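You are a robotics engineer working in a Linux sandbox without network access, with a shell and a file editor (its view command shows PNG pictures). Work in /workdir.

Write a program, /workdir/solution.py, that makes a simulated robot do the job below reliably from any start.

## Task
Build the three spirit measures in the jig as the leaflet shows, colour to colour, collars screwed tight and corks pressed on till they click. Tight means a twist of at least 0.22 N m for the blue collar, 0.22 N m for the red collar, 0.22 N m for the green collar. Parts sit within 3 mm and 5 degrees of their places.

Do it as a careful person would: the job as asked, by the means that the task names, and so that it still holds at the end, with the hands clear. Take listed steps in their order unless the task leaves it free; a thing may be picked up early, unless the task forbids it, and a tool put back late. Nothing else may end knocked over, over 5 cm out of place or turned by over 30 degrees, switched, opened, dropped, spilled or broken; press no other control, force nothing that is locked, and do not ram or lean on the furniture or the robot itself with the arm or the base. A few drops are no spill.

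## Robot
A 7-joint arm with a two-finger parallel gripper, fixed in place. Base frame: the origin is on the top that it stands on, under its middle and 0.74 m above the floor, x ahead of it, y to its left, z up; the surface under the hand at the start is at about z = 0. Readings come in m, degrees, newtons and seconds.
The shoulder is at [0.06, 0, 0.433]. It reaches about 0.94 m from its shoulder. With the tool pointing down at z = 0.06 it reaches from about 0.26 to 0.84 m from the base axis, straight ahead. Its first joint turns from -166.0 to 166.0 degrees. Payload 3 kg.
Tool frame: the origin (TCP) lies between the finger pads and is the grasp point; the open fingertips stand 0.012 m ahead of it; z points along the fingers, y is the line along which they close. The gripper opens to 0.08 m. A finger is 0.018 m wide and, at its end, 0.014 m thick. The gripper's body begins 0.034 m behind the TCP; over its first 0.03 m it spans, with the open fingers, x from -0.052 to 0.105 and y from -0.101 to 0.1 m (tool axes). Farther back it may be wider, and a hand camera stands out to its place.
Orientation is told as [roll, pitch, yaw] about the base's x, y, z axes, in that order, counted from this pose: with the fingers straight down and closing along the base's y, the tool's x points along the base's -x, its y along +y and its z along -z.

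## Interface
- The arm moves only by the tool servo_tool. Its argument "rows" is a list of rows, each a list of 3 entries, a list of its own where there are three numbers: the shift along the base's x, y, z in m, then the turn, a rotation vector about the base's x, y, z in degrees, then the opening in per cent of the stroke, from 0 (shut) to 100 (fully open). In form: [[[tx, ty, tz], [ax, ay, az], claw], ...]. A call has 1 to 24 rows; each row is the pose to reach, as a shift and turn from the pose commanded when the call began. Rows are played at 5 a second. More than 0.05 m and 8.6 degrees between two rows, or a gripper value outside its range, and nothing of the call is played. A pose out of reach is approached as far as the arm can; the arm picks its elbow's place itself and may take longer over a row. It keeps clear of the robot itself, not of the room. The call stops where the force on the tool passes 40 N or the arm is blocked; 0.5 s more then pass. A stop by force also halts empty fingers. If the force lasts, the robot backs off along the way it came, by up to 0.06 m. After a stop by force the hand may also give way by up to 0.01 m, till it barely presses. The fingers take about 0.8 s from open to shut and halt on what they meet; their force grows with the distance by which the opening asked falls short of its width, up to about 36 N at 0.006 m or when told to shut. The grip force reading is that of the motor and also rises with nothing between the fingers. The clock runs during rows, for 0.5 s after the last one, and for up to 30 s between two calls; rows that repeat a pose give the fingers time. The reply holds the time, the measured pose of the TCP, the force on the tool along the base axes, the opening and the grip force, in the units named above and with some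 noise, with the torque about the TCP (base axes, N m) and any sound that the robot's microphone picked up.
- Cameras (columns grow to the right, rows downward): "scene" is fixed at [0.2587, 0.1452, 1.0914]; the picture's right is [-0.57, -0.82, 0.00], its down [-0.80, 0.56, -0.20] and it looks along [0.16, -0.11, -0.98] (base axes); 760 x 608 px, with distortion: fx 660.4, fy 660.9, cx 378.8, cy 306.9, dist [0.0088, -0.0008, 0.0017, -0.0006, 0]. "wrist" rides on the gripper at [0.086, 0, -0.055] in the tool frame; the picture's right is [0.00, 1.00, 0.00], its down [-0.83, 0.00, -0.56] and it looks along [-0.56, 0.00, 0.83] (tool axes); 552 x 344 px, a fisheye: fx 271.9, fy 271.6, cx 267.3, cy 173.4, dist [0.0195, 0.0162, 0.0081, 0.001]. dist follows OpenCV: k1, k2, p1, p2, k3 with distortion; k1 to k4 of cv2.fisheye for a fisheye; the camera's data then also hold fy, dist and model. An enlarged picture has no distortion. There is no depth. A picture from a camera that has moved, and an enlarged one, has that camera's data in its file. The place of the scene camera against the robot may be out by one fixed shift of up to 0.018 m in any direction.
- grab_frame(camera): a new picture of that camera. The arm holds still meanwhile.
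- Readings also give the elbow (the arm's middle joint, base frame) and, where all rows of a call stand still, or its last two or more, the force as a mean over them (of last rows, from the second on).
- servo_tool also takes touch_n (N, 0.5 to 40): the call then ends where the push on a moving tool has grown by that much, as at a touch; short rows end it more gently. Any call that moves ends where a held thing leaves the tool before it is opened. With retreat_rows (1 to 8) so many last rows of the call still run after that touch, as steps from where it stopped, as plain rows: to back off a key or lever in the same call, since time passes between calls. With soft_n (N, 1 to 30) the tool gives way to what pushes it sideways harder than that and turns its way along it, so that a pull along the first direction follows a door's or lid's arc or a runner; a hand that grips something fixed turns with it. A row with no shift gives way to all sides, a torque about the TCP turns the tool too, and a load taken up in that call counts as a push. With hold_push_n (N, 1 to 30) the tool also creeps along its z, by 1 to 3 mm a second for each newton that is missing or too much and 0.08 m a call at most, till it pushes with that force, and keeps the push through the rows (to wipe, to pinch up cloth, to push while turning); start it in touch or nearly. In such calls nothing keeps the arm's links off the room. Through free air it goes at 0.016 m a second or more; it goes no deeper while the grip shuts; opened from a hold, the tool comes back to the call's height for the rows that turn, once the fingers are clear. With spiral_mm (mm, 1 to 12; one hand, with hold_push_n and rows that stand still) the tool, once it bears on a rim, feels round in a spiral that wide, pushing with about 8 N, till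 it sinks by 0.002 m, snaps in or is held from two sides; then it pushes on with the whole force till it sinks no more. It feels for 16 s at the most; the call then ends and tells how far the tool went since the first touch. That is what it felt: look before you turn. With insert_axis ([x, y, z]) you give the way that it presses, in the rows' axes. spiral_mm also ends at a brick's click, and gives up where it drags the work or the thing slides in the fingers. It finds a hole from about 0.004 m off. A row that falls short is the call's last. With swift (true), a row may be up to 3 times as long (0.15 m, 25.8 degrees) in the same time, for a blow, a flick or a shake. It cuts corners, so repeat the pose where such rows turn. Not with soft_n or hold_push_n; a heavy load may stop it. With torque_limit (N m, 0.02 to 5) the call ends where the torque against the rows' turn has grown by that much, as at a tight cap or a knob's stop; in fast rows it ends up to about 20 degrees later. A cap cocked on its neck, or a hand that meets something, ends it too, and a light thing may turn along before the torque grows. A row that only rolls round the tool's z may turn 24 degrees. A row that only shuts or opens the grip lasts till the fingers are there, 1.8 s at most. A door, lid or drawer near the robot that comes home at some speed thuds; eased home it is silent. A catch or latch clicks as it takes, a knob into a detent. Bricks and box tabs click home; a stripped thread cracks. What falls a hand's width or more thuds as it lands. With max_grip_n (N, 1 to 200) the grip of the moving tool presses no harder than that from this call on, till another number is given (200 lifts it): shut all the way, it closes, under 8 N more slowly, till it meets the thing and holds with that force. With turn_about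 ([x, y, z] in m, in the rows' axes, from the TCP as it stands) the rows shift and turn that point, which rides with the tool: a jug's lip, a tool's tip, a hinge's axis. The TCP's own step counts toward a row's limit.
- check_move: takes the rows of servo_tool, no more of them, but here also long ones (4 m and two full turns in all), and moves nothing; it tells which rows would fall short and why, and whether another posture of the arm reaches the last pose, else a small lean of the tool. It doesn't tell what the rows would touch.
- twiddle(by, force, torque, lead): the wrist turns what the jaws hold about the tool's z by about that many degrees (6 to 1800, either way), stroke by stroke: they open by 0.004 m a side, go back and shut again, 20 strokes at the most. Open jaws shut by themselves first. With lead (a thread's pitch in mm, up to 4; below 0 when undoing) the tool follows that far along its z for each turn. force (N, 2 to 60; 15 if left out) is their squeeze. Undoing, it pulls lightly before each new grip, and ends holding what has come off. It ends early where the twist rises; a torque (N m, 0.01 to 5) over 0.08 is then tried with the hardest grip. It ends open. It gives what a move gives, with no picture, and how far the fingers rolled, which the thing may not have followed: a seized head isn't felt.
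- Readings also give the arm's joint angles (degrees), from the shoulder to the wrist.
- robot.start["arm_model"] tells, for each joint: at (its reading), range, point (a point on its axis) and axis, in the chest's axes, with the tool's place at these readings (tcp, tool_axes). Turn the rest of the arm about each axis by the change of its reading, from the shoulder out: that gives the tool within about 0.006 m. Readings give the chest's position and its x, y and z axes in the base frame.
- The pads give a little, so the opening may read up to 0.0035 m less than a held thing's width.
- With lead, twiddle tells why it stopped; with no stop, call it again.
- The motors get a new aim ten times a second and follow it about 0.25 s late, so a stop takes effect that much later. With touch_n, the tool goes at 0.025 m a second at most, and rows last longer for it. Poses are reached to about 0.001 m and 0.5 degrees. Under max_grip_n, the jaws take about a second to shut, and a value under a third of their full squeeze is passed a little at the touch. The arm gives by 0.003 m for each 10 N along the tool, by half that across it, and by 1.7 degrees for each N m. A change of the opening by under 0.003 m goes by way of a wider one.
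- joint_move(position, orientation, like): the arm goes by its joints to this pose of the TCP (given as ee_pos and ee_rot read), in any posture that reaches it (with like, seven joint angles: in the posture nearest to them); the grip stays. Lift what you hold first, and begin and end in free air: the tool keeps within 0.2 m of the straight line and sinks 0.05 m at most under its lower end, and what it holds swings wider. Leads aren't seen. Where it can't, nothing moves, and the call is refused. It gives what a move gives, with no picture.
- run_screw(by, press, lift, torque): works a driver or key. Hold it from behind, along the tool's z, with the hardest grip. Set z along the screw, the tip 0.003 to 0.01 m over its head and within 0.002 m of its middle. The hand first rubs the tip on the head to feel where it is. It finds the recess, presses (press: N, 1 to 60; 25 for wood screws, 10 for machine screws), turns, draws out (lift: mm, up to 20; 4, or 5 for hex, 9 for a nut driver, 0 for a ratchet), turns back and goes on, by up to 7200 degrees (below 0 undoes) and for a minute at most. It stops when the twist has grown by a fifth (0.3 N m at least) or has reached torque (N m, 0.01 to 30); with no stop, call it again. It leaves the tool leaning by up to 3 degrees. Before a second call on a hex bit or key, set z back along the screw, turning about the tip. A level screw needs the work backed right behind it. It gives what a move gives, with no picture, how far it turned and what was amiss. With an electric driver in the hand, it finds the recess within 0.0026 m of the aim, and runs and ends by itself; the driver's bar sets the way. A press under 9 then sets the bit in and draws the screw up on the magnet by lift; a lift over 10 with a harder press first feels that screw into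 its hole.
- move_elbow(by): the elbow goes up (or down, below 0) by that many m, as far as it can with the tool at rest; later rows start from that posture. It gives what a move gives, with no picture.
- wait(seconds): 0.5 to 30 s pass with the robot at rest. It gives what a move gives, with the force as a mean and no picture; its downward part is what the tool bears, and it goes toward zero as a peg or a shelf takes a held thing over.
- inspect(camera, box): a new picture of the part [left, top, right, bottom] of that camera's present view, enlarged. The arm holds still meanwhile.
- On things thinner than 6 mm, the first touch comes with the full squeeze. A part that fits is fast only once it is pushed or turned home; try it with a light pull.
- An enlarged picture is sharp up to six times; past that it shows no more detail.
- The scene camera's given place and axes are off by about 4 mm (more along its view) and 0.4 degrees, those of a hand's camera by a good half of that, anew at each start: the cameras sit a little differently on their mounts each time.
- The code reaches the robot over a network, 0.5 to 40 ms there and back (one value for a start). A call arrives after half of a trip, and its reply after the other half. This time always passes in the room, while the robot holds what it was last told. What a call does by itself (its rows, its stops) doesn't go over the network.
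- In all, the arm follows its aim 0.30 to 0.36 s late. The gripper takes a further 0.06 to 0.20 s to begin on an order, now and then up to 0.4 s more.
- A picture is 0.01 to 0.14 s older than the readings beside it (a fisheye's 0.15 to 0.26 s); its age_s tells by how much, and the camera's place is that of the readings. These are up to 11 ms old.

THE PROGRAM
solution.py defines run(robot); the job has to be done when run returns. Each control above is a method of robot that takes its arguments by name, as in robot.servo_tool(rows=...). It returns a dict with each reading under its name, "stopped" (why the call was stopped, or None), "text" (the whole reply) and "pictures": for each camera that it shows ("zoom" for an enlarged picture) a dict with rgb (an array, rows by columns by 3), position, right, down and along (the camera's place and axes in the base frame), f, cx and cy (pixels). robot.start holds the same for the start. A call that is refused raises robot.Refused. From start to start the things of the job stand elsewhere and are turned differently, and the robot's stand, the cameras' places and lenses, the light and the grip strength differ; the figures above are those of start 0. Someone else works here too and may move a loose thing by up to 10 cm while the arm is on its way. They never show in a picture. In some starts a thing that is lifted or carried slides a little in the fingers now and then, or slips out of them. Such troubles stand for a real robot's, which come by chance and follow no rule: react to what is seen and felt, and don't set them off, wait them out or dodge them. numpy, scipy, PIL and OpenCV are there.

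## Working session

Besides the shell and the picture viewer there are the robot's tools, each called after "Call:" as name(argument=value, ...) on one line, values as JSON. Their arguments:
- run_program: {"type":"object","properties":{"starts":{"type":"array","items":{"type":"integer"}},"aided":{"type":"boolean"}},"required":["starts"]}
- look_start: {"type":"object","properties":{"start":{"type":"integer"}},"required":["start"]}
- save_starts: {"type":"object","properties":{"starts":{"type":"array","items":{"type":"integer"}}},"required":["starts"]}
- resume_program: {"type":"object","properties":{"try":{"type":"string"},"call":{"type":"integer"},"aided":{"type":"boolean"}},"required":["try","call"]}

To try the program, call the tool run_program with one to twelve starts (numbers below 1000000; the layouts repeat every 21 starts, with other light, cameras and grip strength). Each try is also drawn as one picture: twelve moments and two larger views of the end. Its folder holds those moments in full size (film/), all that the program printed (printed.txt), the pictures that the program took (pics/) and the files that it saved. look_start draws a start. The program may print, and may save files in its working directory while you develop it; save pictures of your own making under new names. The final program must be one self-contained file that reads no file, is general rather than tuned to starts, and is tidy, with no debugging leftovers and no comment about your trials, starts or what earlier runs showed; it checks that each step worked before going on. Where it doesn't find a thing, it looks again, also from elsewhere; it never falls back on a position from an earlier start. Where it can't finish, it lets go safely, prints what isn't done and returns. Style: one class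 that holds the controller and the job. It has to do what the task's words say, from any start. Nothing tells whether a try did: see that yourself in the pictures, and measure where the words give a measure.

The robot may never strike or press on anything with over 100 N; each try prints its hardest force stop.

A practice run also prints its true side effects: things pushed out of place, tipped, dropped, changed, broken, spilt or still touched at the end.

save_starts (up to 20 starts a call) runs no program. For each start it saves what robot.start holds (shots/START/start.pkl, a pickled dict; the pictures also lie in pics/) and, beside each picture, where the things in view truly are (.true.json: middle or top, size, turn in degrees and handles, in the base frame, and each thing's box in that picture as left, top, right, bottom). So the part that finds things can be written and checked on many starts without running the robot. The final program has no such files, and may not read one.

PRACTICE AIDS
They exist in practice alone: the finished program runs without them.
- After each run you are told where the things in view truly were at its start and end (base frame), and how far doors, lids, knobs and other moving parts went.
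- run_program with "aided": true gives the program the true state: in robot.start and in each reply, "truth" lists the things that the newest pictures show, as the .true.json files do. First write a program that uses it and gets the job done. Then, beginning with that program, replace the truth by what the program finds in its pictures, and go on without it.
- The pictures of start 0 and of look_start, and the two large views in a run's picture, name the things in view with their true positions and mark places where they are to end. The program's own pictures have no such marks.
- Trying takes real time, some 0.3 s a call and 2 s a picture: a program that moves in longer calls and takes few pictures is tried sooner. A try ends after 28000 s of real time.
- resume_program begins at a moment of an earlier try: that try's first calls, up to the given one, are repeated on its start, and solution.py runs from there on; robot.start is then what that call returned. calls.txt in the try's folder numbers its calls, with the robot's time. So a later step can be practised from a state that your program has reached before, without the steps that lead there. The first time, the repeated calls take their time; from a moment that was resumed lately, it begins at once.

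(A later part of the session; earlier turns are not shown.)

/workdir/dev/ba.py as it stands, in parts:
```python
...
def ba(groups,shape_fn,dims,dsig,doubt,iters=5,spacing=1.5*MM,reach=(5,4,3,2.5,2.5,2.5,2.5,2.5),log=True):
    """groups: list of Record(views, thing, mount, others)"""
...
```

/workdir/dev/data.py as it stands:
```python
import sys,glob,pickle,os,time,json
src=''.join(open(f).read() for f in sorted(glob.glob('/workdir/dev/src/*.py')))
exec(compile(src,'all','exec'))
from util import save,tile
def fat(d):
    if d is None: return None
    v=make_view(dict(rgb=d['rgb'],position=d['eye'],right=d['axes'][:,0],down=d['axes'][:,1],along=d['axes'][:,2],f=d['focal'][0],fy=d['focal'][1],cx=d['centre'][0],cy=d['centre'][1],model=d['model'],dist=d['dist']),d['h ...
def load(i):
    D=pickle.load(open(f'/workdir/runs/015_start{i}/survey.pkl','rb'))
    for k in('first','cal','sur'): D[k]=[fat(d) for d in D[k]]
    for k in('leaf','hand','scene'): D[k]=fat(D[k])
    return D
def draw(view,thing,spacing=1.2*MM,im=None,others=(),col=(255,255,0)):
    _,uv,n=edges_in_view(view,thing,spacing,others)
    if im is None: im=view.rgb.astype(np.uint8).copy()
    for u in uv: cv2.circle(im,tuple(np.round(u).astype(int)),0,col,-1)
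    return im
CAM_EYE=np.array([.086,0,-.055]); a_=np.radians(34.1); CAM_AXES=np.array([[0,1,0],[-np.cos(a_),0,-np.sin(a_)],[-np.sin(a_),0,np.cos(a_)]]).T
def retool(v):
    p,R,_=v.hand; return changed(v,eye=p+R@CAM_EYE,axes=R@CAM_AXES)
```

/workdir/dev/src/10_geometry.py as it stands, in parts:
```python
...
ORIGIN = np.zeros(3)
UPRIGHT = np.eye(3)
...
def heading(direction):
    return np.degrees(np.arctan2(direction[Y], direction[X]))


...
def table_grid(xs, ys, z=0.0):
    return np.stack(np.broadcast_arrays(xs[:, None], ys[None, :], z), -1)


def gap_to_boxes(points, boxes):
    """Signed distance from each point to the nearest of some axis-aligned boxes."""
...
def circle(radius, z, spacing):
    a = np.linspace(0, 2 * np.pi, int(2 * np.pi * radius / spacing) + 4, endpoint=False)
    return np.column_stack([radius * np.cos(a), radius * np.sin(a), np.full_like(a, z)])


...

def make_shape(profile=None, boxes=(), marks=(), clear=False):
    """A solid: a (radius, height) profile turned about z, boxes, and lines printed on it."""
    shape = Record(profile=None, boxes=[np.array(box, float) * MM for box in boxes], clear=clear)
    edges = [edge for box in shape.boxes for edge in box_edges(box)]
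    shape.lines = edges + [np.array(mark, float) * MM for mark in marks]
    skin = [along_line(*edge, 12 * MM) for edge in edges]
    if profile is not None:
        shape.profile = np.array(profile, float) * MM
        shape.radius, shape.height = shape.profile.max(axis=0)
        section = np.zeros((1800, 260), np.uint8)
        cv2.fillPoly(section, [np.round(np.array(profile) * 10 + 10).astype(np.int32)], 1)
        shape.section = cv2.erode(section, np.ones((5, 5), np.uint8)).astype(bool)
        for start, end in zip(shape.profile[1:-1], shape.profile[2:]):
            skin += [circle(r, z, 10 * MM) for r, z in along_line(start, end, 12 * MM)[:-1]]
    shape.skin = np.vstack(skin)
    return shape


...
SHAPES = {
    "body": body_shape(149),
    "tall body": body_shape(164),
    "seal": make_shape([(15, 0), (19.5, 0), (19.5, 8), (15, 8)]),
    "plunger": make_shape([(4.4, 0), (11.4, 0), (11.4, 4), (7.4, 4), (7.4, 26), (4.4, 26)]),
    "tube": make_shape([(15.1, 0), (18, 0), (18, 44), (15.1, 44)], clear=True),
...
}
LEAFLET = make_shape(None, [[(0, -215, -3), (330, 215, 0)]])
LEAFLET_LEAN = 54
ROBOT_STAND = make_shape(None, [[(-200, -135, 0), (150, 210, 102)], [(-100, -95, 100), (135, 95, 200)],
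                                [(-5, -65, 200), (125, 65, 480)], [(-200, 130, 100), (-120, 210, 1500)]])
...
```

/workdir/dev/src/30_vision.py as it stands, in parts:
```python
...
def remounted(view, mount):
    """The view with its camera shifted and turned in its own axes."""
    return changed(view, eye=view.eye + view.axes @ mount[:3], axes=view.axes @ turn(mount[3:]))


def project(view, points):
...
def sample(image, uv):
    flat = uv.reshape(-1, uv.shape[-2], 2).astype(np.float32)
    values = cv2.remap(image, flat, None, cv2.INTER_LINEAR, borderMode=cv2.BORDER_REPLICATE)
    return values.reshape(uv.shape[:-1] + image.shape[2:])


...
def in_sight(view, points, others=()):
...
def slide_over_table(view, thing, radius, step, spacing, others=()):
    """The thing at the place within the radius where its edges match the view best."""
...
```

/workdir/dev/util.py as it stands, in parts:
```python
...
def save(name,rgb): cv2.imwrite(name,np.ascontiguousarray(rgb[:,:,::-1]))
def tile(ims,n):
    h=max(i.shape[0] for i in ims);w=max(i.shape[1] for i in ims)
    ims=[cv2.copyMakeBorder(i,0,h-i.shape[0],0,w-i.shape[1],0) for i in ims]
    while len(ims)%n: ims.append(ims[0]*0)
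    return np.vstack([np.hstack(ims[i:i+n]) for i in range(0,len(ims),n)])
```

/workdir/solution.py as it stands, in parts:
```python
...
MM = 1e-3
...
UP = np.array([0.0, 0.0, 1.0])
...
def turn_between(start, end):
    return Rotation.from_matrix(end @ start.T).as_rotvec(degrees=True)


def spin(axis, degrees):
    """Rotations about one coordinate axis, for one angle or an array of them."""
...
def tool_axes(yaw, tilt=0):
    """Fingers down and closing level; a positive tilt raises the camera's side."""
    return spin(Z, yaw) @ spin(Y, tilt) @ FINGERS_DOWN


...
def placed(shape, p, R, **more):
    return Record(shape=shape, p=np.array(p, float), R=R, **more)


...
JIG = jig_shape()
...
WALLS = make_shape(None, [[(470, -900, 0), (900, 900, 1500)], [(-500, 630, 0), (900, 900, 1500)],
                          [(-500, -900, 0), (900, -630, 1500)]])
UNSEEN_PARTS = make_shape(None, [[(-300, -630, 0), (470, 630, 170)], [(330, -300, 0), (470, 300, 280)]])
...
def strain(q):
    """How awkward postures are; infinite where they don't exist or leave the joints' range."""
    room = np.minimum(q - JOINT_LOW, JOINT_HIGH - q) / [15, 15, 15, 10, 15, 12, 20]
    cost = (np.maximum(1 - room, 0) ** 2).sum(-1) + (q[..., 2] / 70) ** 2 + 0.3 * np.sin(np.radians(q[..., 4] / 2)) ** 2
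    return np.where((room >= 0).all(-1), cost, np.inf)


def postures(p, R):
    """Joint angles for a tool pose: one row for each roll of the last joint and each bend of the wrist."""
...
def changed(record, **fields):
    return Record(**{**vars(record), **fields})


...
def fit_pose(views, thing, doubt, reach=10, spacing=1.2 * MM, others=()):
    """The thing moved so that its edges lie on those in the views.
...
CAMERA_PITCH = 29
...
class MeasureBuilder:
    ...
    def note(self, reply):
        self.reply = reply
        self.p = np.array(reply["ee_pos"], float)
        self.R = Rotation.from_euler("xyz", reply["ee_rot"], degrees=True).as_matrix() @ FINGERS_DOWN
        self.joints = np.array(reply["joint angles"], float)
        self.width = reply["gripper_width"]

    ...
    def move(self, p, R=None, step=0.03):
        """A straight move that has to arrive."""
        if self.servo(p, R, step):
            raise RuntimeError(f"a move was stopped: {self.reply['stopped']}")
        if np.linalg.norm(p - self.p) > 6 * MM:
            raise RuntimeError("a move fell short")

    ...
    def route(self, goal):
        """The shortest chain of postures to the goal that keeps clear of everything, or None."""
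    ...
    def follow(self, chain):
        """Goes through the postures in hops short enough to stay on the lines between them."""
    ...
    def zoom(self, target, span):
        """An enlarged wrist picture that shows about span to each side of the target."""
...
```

```bash
cd /workdir/dev; sed -n '/^TRUTH/,$p' exp_survey.py > spy.py; cat > exp_still.py <<'EOF'
    def run(self):
        self.move(np.r_[self.p[:2], 0.45])
        jig=placed(JIG,[0.2587,0.1168,0],spin(Z,45)); self.fixtures=[self.stand,placed(WALLS,jig.p,jig.R),placed(UNSEEN_PARTS,jig.p,jig.R)]
        def shot(tag):
            v=self.zoom(jig.p,0.17); r=self.robot.wait(seconds=1.0); p0,R0=self.p,self.R; self.note(r)
            v2=self.zoom(jig.p,0.17); out=[]
            for w in (v,v2):
                p,R,_=w.hand; w=changed(w,eye=p+R@self.lens.eye,axes=R@self.lens.axes)
                f=fit_pose([w],jig,[.005,.005,.005,0,0,2],reach=20,others=[self.stand],spacing=2*MM); out+=[np.round(f.p*1e3,2),round(f.support,2)]
            print(tag,np.round(self.joints),'moved',np.round((self.p-p0)*1e3,1),np.round(turn_between(R0,self.R),2),*out)
        for b in (45,225):
            R=tool_axes(b,CAMERA_PITCH); p=jig.p+0.37*UP-R@self.lens.eye
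            Q=postures(p,R); c=strain(Q); Q=Q[c<4]
            for q in Q[np.linspace(0,len(Q)-1,5).astype(int)]:
                ch=self.route(q)
                if ch is None: continue
                try: self.follow(ch)
                except self.robot.Refused: continue
                shot(b)
EOF
cat src/*.py exp_still.py spy.py > ../solution.py
```

```text
(no output)
```

Call:
run_program(starts=[4], aided=true)

```text
start 4: the program crashed; ended at 35 s after 23 calls; force stops 0; side effects: none; picture: runs/016_start4/film.png
truly, at the start (base frame, m): blue valve body middle [0.008, 0.419, 0.075], turned -177.0 degrees; seal ring middle [0.074, 0.298, 0.004], turned 101.0 degrees; plunger middle [0.375, 0.155, 0.013], turned 180.0 degrees; sight tube middle [0.485, 0.16, 0.022], turned -57.0 degrees; red valve body middle [0.16, 0.601, 0.082], turned 55.0 degrees; plunger middle [0.135, 0.435, 0.013], turned -4.0 degrees; sight tube middle [0.402, 0.247, 0.022], turned 109.0 degrees; spacer ring middle [0.251, -0.042, 0.011], turned 67.0 degrees; green valve body middle [-0.143, 0.304, 0.075], turned 39.0 degrees; seal ring middle [0.308, 0.312, 0.004], turned -150.0 degrees; plunger middle [-0.001, 0.522, 0.013], turned 129.0 degrees; sight tube middle [0.559, 0.004, 0.022], turned -127.0 degrees; blue collar middle [0.336, -0.104, 0.007], turned 42.0 degrees; blue cork middle [0.642, 0.072, 0.015], turned 68.0 degrees; red collar middle [0.597, -0.064, 0.007], turned 112.0 degrees; red cork middle [0.687, 0.008, 0.015], turned 53.0 degrees
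truly, at the end (base frame, m): blue valve body middle [0.008, 0.419, 0.075], turned -177.0 degrees; seal ring middle [0.074, 0.298, 0.004], turned 101.0 degrees; plunger middle [0.375, 0.155, 0.013], turned 180.0 degrees; sight tube middle [0.485, 0.16, 0.022], turned -57.0 degrees; red valve body middle [0.16, 0.601, 0.082], turned 55.0 degrees; seal ring middle [0.027, 0.246, 0.004], turned 128.0 degrees; plunger middle [0.135, 0.435, 0.013], turned -4.0 degrees; sight tube middle [0.402, 0.247, 0.022], turned 109.0 degrees; spacer ring middle [0.251, -0.042, 0.011], turned 67.0 degrees; green valve body middle [-0.143, 0.304, 0.075], turned 39.0 degrees; seal ring middle [0.308, 0.312, 0.004], turned -150.0 degrees; plunger middle [-0.001, 0.522, 0.013], turned 129.0 degrees; sight tube middle [0.559, 0.004, 0.022], turned -127.0 degrees; blue collar middle [0.336, -0.104, 0.007], turned 42.0 degrees; blue cork middle [0.642, 0.072, 0.015], turned 68.0 degrees; red collar middle [0.597, -0.064, 0.007], turned 112.0 degrees
45 [-30. -38.  70. 156.  27.  73. -35.] moved [0.3 0.2 0.4] [0. 0. 0.] [256.35 121.43   6.  ] 0.92 [257.95 121.67   6.01] 0.95
45 [ 28. -15.   8. 157.  -3.  66.  -8.] moved [ 0.  -0.2  0.1] [0. 0. 0.] [258.25 122.48   5.97] 0.92 [258.3  121.65   5.82] 0.92
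45 [ 97. -32. -65. 156. -30.  74.  16.] moved [ 0.  -0.1  0. ] [0. 0. 0.] [258.1  122.16   5.92] 0.9 [257.84 121.83   5.88] 0.91
  like [118. -90. -80. 150. -60. 115.  49.] [116.8, -83.8, -80.4, 150.4, -58.2, 110.3, 46.2]
45 [117. -84. -80. 150. -58. 110.  46.] moved [-0.2  0.1 -0.2] [ 0.07 -0.07 -0.  ] [257.95 121.69   5.82] 0.93 [258.04 121.78   5.75] 0.93
Traceback (most recent call last):
  File "solution.py", line 702, in run
    MeasureBuilder(Spy(robot)).run()
    ~~~~~~~~~~~~~~~~~~~~~~~~~~~~~~^^
  File "solution.py", line 679, in run
    for q in Q[np.linspace(0,len(Q)-1,5).astype(int)]:
             ~^^^^^^^^^^^^^^^^^^^^^^^^^^^^^^^^^^^^^^^
IndexError: index 0 is out of bounds for axis 0 with size 0
```

```bash
cd /workdir/dev; cat > leaf.py <<'EOF'
from ba import *
C=pickle.load(open('cal.pkl','rb'))
def leaffn(w,L,z0,lean_):
    c,s=np.cos(np.radians(lean_)),np.sin(np.radians(lean_))
    P=[(0,-w,z0),(0,w,z0),(L*c,w,z0+L*s),(L*c,-w,z0+L*s)]
    sh=make_shape(None,[[(0,0,-2),(0.01,0.01,-1.9)]],list(zip(P,P[1:]+P[:1]))); sh.lines=sh.lines[12:]; return sh
dims=dict(w=215,L=330,z0=2,lean_=54)
if __name__=='__main__':
  sh=leaffn(**dims); G=[];ims=[]
  for i in range(10):
    D=load(i); p,R,m=C[i]; v=remounted(retool(D['leaf']),m)
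    best=max((slide_over_table(v,placed(sh,p+R@[0.26,0,0],R@spin(Z,a)),0.08,3*MM,10*MM) for a in np.arange(-10,11,1.)),key=lambda t:t.match)
    f=fit_pose([v],best,[.01,.01,.01,3,3,3],reach=16,spacing=5*MM)
    print(i,round(best.match,2),round(f.support,2),np.round((f.p-p)@R*1e3),np.round(turn_between(R,f.R)@R,1))
    ims.append(cv2.resize(draw(v,f,4*MM),None,fx=.6,fy=.6,interpolation=cv2.INTER_AREA))
    G.append(Record(views=[v]+[remounted(retool(s),m) for s in D['sur']],thing=placed(sh,f.p*[1,1,0],spin(Z,heading(f.R[:,0]))),mount=np.zeros(6),others=[]))
  save('/tmp/a.png',tile(ims,5))
  ba(G,leaffn,dims,{'*':20},[.01,.01,0,0,0,3],iters=8,spacing=6*MM,reach=(20,16,12,8,6,4,4,3))
  for g,(p,R,m) in zip(G,C): print(np.round((g.thing.p-p)@R*1e3),np.round(turn_between(R,g.thing.R),1))
EOF
python leaf.py
```

```text
0 0.56 0.58 [259.  -3.   5.] [ 0.9 -6.2  1.5]
1 0.65 0.76 [250. -30.  -9.] [ 0.1 -5.6 -1.4]
2 0.55 0.56 [261. -62.   5.] [ 0.5 -6.3  4.1]
3 0.52 0.48 [255.  -4.   6.] [ 1.  -1.2  1.2]
4 0.52 0.47 [262.  -2.   1.] [ 1.  -0.7  4.1]
5 0.54 0.56 [257.  -8.   3.] [ 1.  -5.8  1.7]
6 0.53 0.56 [261. -48.   4.] [ 1.6 -6.4  2.4]
7 0.53 0.63 [259.  43.  -3.] [ 3.  -3.3  1.6]
8 0.57 0.59 [267.  -0.   4.] [ 0.8 -5.6  0.5]
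9 0.65 0.77 [243. -14.  -9.] [-0.1 -5.7  0.6]
med 1.056 {'w': 211.74, 'L': 331.05, 'z0': 2.99, 'lean_': 58.28}
[259.  -1.   0.] [0.  0.  1.7]
[250. -32.   0.] [0.  0.  0.1]
[261. -59.   0.] [0.  0.  4.4]
[256.  -2.   0.] [0.  0.  1.6]
[261.   4.   0.] [0.  0.  4.3]
[256.  -4.   0.] [0.  0.  1.3]
[263. -48.   0.] [0.  0.  1.9]
[261.  46.   0.] [0.  0.  2.5]
[268.   1.   0.] [0.  0.  0.4]
[244. -15.   0.] [0.  0.  1.9]
```

View /tmp/a.png

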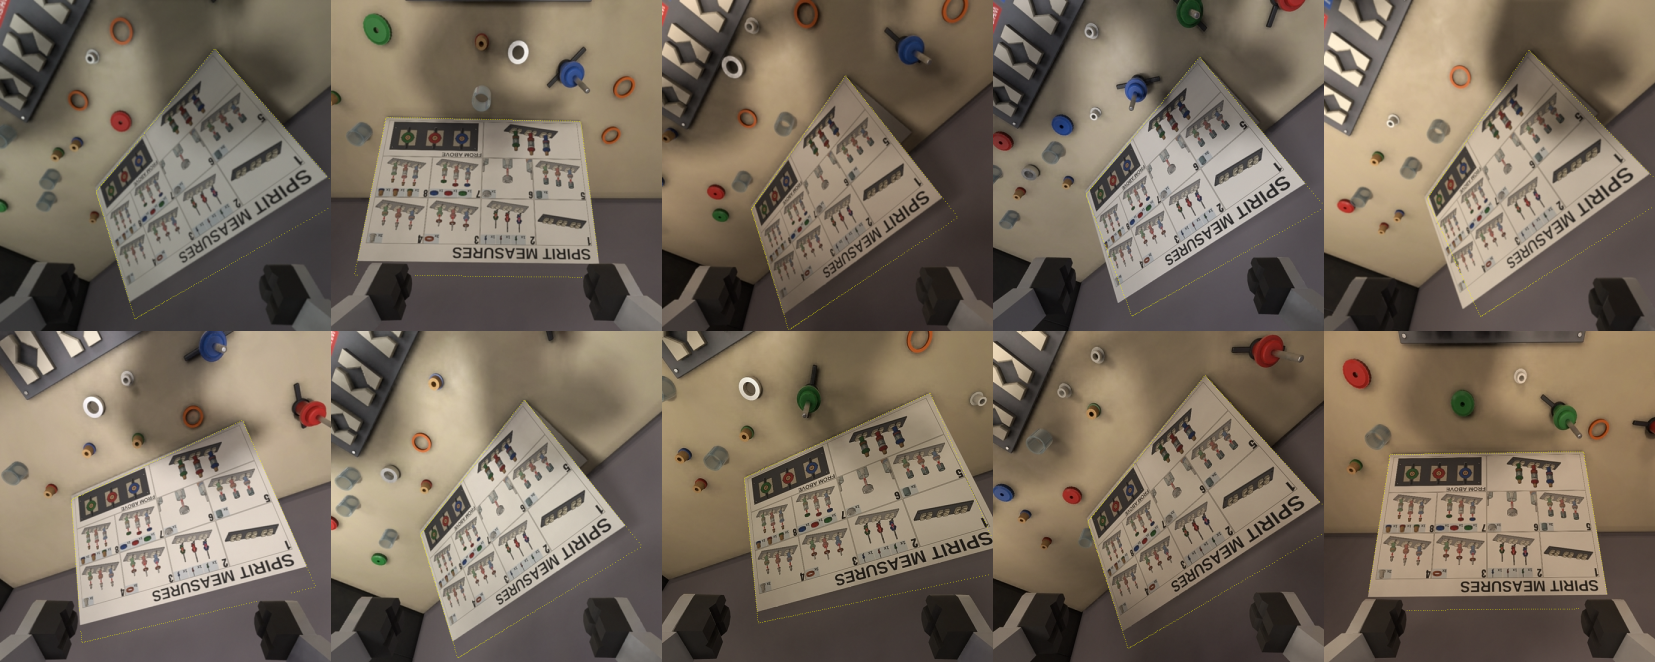

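```bash
cd /workdir/dev; sed -i 's/dims=dict(w=215,L=330,z0=2,lean_=54)/dims=dict(w=211,L=298,z0=2,lean_=62)/' leaf.py; python leaf.py
```

```text
0 0.9 0.87 [262.   1.   2.] [ 0.2 -0.1  0.5]
1 0.92 0.84 [248. -32.   3.] [ 0.8  2.1 -0.4]
2 0.9 0.89 [267. -61.  -0.] [-0.9  0.4  2.4]
3 0.9 0.9 [258.  -0.   3.] [0.  0.4 0.1]
4 0.87 0.87 [264.   2.   5.] [-0.4  0.1  2.8]
5 0.89 0.87 [253.  -4.   5.] [0.5 2.  0.8]
6 0.9 0.85 [267. -46.  -2.] [0.3 0.3 0.8]
7 0.88 0.85 [258.  46.   4.] [0.4 1.9 1.5]
8 0.9 0.9 [270.   4.   2.] [ 0.3  0.6 -0.5]
9 0.95 0.89 [241. -16.   3.] [0.5 2.  1.8]
med 0.705 {'w': 210.12, 'L': 293.82, 'z0': 10.03, 'lean_': 60.88}
[260.   2.   0.] [0.  0.  0.4]
[249. -33.   0.] [0. 0. 0.]
[262. -56.   0.] [0. 0. 3.]
[257.   0.   0.] [0.  0.  0.3]
[263.   7.   0.] [0.  0.  2.4]
[254.  -4.   0.] [0.  0.  1.1]
[263. -46.   0.] [0.  0.  1.5]
[260.  46.   0.] [0.  0.  1.7]
[269.   4.   0.] [ 0.   0.  -0.5]
[243. -16.   0.] [0.  0.  1.6]
```

```bash
cd /workdir/dev; python - <<'EOF'
s=open('src/10_geometry.py').read()
s=s.replace('''def make_shape(profile=None, boxes=(), marks=(), clear=False):
    """A solid: a (radius, height) profile turned about z, boxes, and lines printed on it."""''','''def make_shape(profile=None, boxes=(), marks=(), clear=False, edged=True):
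    """A solid: a (radius, height) profile turned about z, boxes, and lines printed on it."""''')
s=s.replace("shape.lines = edges + [","shape.lines = (edges if edged else []) + [")
s=s.replace('''LEAFLET = make_shape(None, [[(0, -215, -3), (330, 215, 0)]])
LEAFLET_LEAN = 54
''','''SHEET = [(3, -210, 0), (3, 210, 0), (300, 210, 0), (300, -210, 0)]
LEAFLET = make_shape(None, [[(0, -212, -180), (302, 212, 0)]], zip(SHEET, SHEET[1:] + SHEET[:1]), edged=False)
LEAFLET_SLOPE = 61.5
''')
open('src/10_geometry.py','w').write(s)
EOF
cat > det.py <<'EOF'
from data import *
C=pickle.load(open('cal.pkl','rb'))
stand=placed(ROBOT_STAND,ORIGIN,UPRIGHT)
def setup(i):
    D=load(i); p,R,m=C[i]; v=retool(D['leaf']); jig=placed(JIG,p,R)
    lf=max((slide_over_table(v,placed(LEAFLET,p+R@[0.26,0,0],R@spin(Z,a)@spin(Y,-LEAFLET_SLOPE)),0.09,4*MM,12*MM) for a in np.arange(-8,9,2.)),key=lambda t:t.match)
    lf=fit_pose([v],lf,[.01,.01,0,0,0,3],reach=10,spacing=5*MM)
    return D,[retool(s) for s in D['sur']],jig,lf
def busy_spots(views, floor, fixtures):
    total,count=0,0
    free=np.all([gap_to_boxes((floor-f.p)@f.R,f.shape.boxes)>10*MM for f in fixtures],axis=0)
    for view in views:
        seen=in_sight(view,floor,fixtures)&free
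        seen=cv2.erode(seen.astype(np.uint8),np.ones((5,5)))
        total=total+np.linalg.norm(sample(view.grain,project(view,floor)),axis=-1)*seen; count=count+seen
    busy=cv2.GaussianBlur(total/np.maximum(count,1),(0,0),6)
    peaks=(busy==maximum_filter(busy,15))&(busy>0.08)
    return floor[peaks]*[1,1,0],busy[peaks],busy,count
KIND={'valve':'body','seal':'seal','plunger':'plunger','tube':'tube','spacer':'spacer','collar':'collar','cork':'cork'}
def kind_of(n): return [v for k,v in KIND.items() if k in n][0]
if __name__=='__main__':
  ims=[]
  for i in range(10):
    D,V,jig,lf=setup(i); t=time.time()
    floor=table_grid(np.arange(-0.33,0.45,2*MM),np.arange(-0.61,0.61,2*MM),0.012)@jig.R.T+jig.p
    S,val,busy,count=busy_spots(V,floor,[stand,jig,lf])
    out=[]
    for T in D['truth']:
        d=np.linalg.norm(S[:,:2]-T['centre'][:2],axis=1); k=d.argmin()
        if d[k]>0.012 or val[k]<0.2: out.append((T['name'],round(d[k]*1e3),round(float(val[k]),2)))
    print(i,round(lf.support,2),len(S),round(time.time()-t,1),out)
    im=np.dstack([busy*400,busy*400,busy*400+(count==0)*120+(count==1)*50]).clip(0,255).astype(np.uint8); ims.append(cv2.resize(im,None,fx=.6,fy=.6))
  save('/tmp/a.png',tile(ims,4))
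EOF
python det.py
```

```text
0 0.73 52 9.8 [('blue collar', 15, 0.69), ('red collar', 23, 0.72)]
1 0.66 59 9.4 [('sight tube', 14, 0.58), ('blue collar', 17, 0.73), ('red collar', 16, 0.72)]
2 0.6 58 9.0 [('blue collar', 14, 0.67), ('red collar', 13, 0.66)]
3 0.92 55 9.2 [('blue collar', 16, 0.64)]
4 0.65 52 9.5 [('green valve body', 14, 0.75), ('red collar', 17, 0.68)]
5 0.82 52 9.6 [('blue collar', 17, 0.7), ('red collar', 15, 0.69)]
6 0.78 56 9.5 [('blue collar', 12, 0.66), ('red collar', 15, 0.68)]
7 0.69 52 9.0 [('blue collar', 12, 0.69), ('red collar', 14, 0.72)]
8 0.79 53 8.7 [('red collar', 13, 0.65)]
9 0.68 59 9.5 [('blue collar', 17, 0.71), ('red collar', 13, 0.69)]
```

View /tmp/a.png

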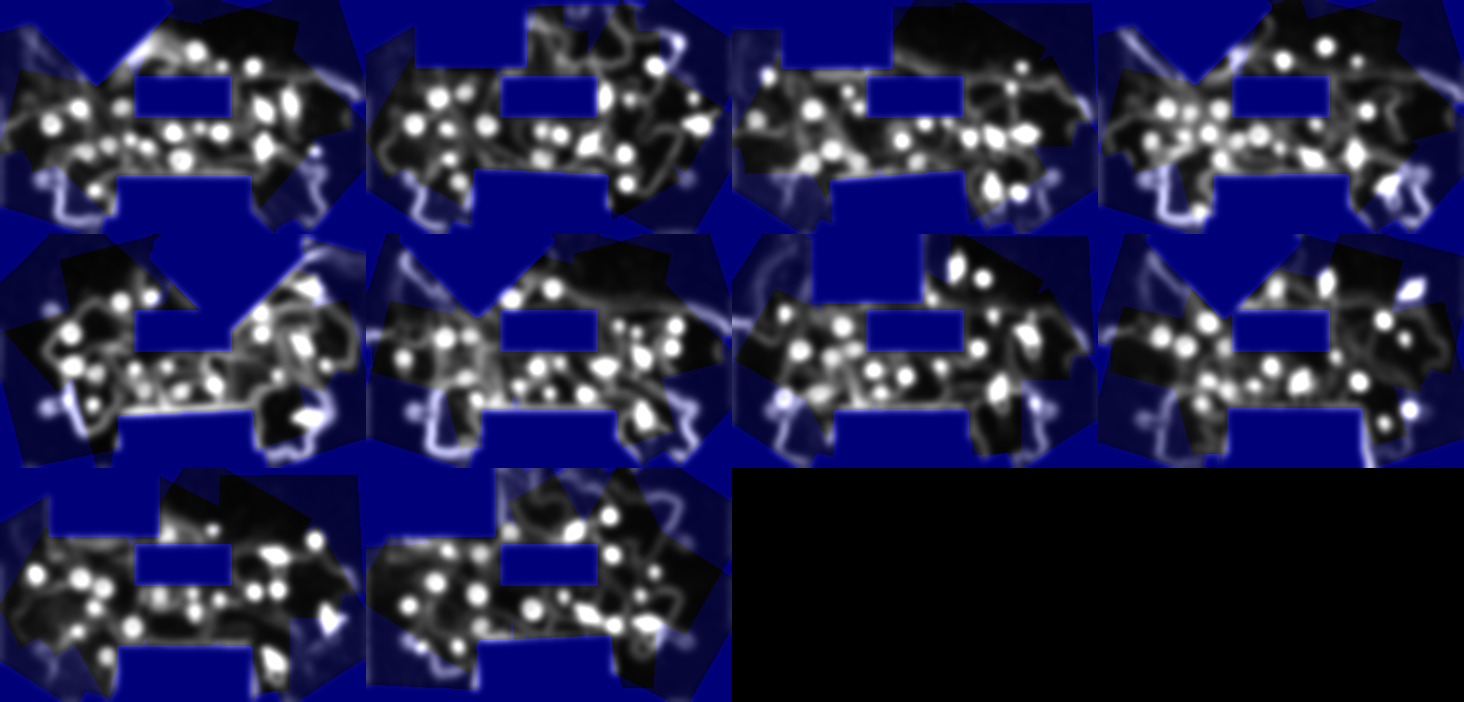

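```bash
cd /workdir/dev; cat > det2.py <<'EOF'
from det import *
def busy_spots(views, floor, fixtures):
    free=np.all([gap_to_boxes((floor-f.p)@f.R,f.shape.boxes)>8*MM for f in fixtures],axis=0)
    total,count=0,0
    for view in views:
        seen=(in_sight(view,floor,fixtures)&free).astype(np.float32)
        grain=sample(view.grain,project(view,floor))*seen[...,None]
        straight=np.linalg.norm(cv2.GaussianBlur(grain,(0,0),3.5),axis=-1)
        total=total+(cv2.GaussianBlur(np.linalg.norm(grain,axis=-1),(0,0),3.5)-straight)*seen; count=count+seen
    busy=cv2.GaussianBlur(total/np.maximum(count,1),(0,0),2)
    peaks=(busy==maximum_filter(busy,9))&(busy>0.06)
    return floor[peaks]*[1,1,0],busy[peaks]
S2=dict(SHAPES); del S2['tall body']; S2['body']=make_shape(SHAPES['body'].profile/MM)
PAINT={'body':[(17,58),(9,74)],'seal':[(17.2,8)],'plunger':[(6,26),(9.5,4)],'tube':[(16.5,44),(18,22)],'spacer':[(14.5,21)],'collar':[(9,14),(15,14),(21.7,6)],'cork':[(6.8,30),(11.6,8),(12.5,4)]}
def tint(view,thing,r,z,others=()):
    P=circle(r*MM,z*MM,1.5*MM)@thing.R.T+thing.p; m=in_sight(view,P,[thing,*others])
    if m.sum()<3: return np.full(3,np.nan)
    return np.log(np.median(sample(view.rgb,project(view,P[m])),axis=0)+8)
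def table_tone(view):
    return np.log(np.median(view.rgb[::4,::4].reshape(-1,3),axis=0)+8)
if __name__=='__main__':
  rows=[]
  for i in range(10):
    D,V,jig,lf=setup(i); t=time.time(); fx=[stand,jig,lf]
    floor=table_grid(np.arange(-0.33,0.45,4*MM),np.arange(-0.61,0.61,4*MM),0.012)@jig.R.T+jig.p
    S,val=busy_spots(V,floor,fx); t1=time.time()-t
    for s,b in zip(S,val):
        ring=s+circle(0.025,0.02,0.02)
        vs=sorted(V,key=lambda v:(-in_sight(v,ring,[stand,lf]).mean(),np.linalg.norm(v.eye-s)))[:3]; vs=[v for v in vs if in_sight(v,ring,[stand,lf]).mean()>0.7]
        if not vs: continue
        res={}
        for k,sh in S2.items():
            fs=[slide_over_table(v,placed(sh,s,UPRIGHT),0.022,1.5*MM,3*MM,[stand,lf]) for v in vs]
            res[k]=[(f.match,f.p,[tint(v,f,*pt)-tint(v,f,sh.radius/MM+14,0) for pt in PAINT[k]]) for v,f in zip(vs,fs)]
        tr=[T['name'] for T in D['truth'] if np.linalg.norm(s[:2]-T['centre'][:2])<0.026]
        rows.append((i,s,b,tr[0] if tr else None,res))
    miss=[T['name'] for T in D['truth'] if np.linalg.norm(S[:,:2]-T['centre'][:2],axis=1).min()>0.02]
    print(i,len(S),round(t1,1),round(time.time()-t,1),miss)
  pickle.dump(rows,open('rows.pkl','wb'))
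EOF
python det2.py; python - <<'EOF'
from det2 import *
rows=pickle.load(open('rows.pkl','rb')); K=list(S2); print(K)
for k in K+[None]:
    M=np.array([[np.mean(sorted(m for m,_,_ in r[4][kk])[-2:]) for kk in K] for r in rows if (kind_of(r[3]) if r[3] else None)==k])
    b=[r[2] for r in rows if (kind_of(r[3]) if r[3] else None)==k]
    print(k,len(M),'busy',round(float(min(b)),2),'min',np.round(M.min(0),2),'med',np.round(np.median(M,0),2),'max',np.round(M.max(0),2), 'wins',np.bincount(M.argmax(1),minlength=7))
EOF
```

```text
0 40 2.4 26.4 []
1 44 2.3 26.6 []
2 40 2.4 25.2 []
3 41 2.3 23.5 []
4 41 2.6 28.0 ['red valve body']
5 38 2.4 24.0 []
6 35 2.4 22.7 []
7 35 2.4 22.9 []
8 34 2.4 23.9 ['green valve body']
9 36 2.4 24.5 []
['body', 'seal', 'plunger', 'tube', 'spacer', 'collar', 'cork']
body 29 busy 0.45 min [0.65 0.52 0.32 0.47 0.5  0.5  0.38] med [0.72 0.6  0.4  0.54 0.55 0.65 0.45] max [0.81 0.74 0.53 0.66 0.68 0.72 0.63] wins [29  0  0  0  0  0  0]
seal 30 busy 0.52 min [0.35 0.89 0.52 0.65 0.77 0.73 0.59] med [0.44 0.94 0.6  0.76 0.86 0.83 0.67] max [0.59 0.95 0.69 0.91 0.9  0.85 0.77] wins [ 0 30  0  0  0  0  0]
plunger 30 busy 0.32 min [0.14 0.29 0.6  0.22 0.32 0.21 0.67] med [0.21 0.41 0.76 0.3  0.41 0.28 0.78] max [0.26 0.52 0.83 0.39 0.47 0.37 0.84] wins [ 0  0  9  0  0  0 21]
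tube 30 busy 0.32 min [0.28 0.48 0.28 0.52 0.42 0.37 0.34] med [0.35 0.59 0.36 0.66 0.52 0.48 0.44] max [0.44 0.68 0.49 0.73 0.65 0.59 0.62] wins [ 0  1  0 29  0  0  0]
spacer 10 busy 0.47 min [0.36 0.82 0.56 0.64 0.87 0.7  0.67] med [0.43 0.89 0.6  0.71 0.91 0.76 0.69] max [0.5  0.94 0.65 0.79 0.93 0.79 0.74] wins [0 4 0 0 6 0 0]
collar 20 busy 0.48 min [0.44 0.68 0.37 0.65 0.65 0.83 0.42] med [0.51 0.82 0.45 0.7  0.71 0.89 0.45] max [0.59 0.89 0.51 0.79 0.75 0.91 0.49] wins [ 0  0  0  0  0 20  0]
cork 11 busy 0.41 min [0.22 0.49 0.71 0.32 0.47 0.31 0.75] med [0.3  0.55 0.77 0.42 0.55 0.42 0.79] max [0.51 0.62 0.81 0.57 0.63 0.52 0.82] wins [ 0  0  0  0  0  0 11]
None 209 busy 0.06 min [-0.01  0.    0.    0.    0.01  0.    0.  ] med [0.12 0.16 0.16 0.14 0.15 0.14 0.17] max [0.68 0.84 0.8  0.77 0.72 0.89 0.83] wins [ 9 69 29  8  8 25 61]
```

```bash
cd /workdir/dev; python - <<'EOF'
from det2 import *
rows=pickle.load(open('rows.pkl','rb'))
names=sorted({r[3] for r in rows if r[3]})
def opp(t): return np.stack([t[...,0]-t[...,1],t[...,2]-(t[...,0]+t[...,1])/2,t.mean(-1)],-1)
for n in names:
    k=kind_of(n)
    T=opp(np.array([c for r in rows if r[3]==n for m,_,c in r[4][k] if m>0.5]))
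    for j,pt in enumerate(PAINT[k]):
        q=np.nanpercentile(T[:,j],[0,50,100],axis=0).T
        print(f'{n:17s}{str(pt):11s}',len(T),' | '.join(' '.join(f'{x:5.2f}' for x in a) for a in q))
EOF
```

```text
blue collar      (9, 14)     25 -0.56 -0.31 -0.17 |  0.48  0.74  1.02 | -0.52 -0.30  0.01
blue collar      (15, 14)    25 -0.54 -0.32 -0.18 |  0.49  0.74  1.00 | -0.51 -0.28  0.01
blue collar      (21.7, 6)   25 -0.34 -0.22 -0.15 |  0.38  0.57  0.76 | -1.18 -0.55 -0.20
blue cork        (6.8, 30)   27  0.12  0.14  0.16 | -0.30 -0.27 -0.25 | -0.28 -0.08  0.27
blue cork        (11.6, 8)   27 -0.25 -0.12  0.01 |  0.17  0.46  0.66 | -1.02 -0.59 -0.15
blue cork        (12.5, 4)   27 -0.19 -0.06 -0.01 |  0.12  0.25  0.58 | -1.01 -0.64 -0.11
blue valve body  (17, 58)    22 -0.64 -0.36 -0.18 |  0.52  0.80  1.11 | -0.80 -0.51 -0.07
blue valve body  (9, 74)     22 -0.62 -0.43 -0.20 |  0.55  0.88  1.08 | -0.68 -0.43  0.09
green valve body (17, 58)    24 -0.78 -0.57 -0.22 | -0.06 -0.01  0.12 | -0.80 -0.60 -0.06
green valve body (9, 74)     24 -0.75 -0.62 -0.25 | -0.06 -0.02  0.10 | -0.71 -0.56 -0.01
plunger          (6, 26)     73 -0.12 -0.06 -0.04 |  0.11  0.15  0.19 |  0.17  0.32  0.45
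plunger          (9.5, 4)    73 -0.07 -0.05 -0.04 |  0.11  0.13  0.17 | -0.11  0.15  0.28
red collar       (9, 14)     25  0.43  0.80  1.09 | -0.47 -0.27 -0.08 | -0.88 -0.46 -0.09
red collar       (15, 14)    25  0.44  0.79  1.03 | -0.44 -0.26 -0.08 | -0.82 -0.47 -0.12
red collar       (21.7, 6)   25  0.27  0.55  0.73 | -0.35 -0.24 -0.08 | -1.07 -0.78 -0.14
red cork         (6.8, 30)   1  0.14  0.14  0.14 | -0.27 -0.27 -0.27 | -0.06 -0.06 -0.06
red cork         (11.6, 8)   1  0.34  0.34  0.34 | -0.22 -0.22 -0.22 | -0.49 -0.49 -0.49
red cork         (12.5, 4)   1  0.37  0.37  0.37 | -0.16 -0.16 -0.16 | -0.53 -0.53 -0.53
red valve body   (17, 58)    17  0.41  1.03  1.27 | -0.61 -0.43 -0.08 | -1.09 -0.78 -0.25
red valve body   (9, 74)     17  0.46  1.03  1.17 | -0.53 -0.43 -0.09 | -0.88 -0.71 -0.18
seal ring        (17.2, 8)   72  0.44  0.53  0.57 | -0.97 -0.66 -0.46 | -0.50 -0.38 -0.10
sight tube       (16.5, 44)  69 -0.15 -0.09 -0.01 |  0.03  0.14  0.23 | -0.26 -0.01  0.51
sight tube       (18, 22)    69 -0.13 -0.07  0.02 | -0.00  0.11  0.22 | -0.37 -0.03  0.55
spacer ring      (14.5, 21)  27 -0.13 -0.08 -0.04 |  0.14  0.21  0.32 | -0.05  0.35  0.84
```

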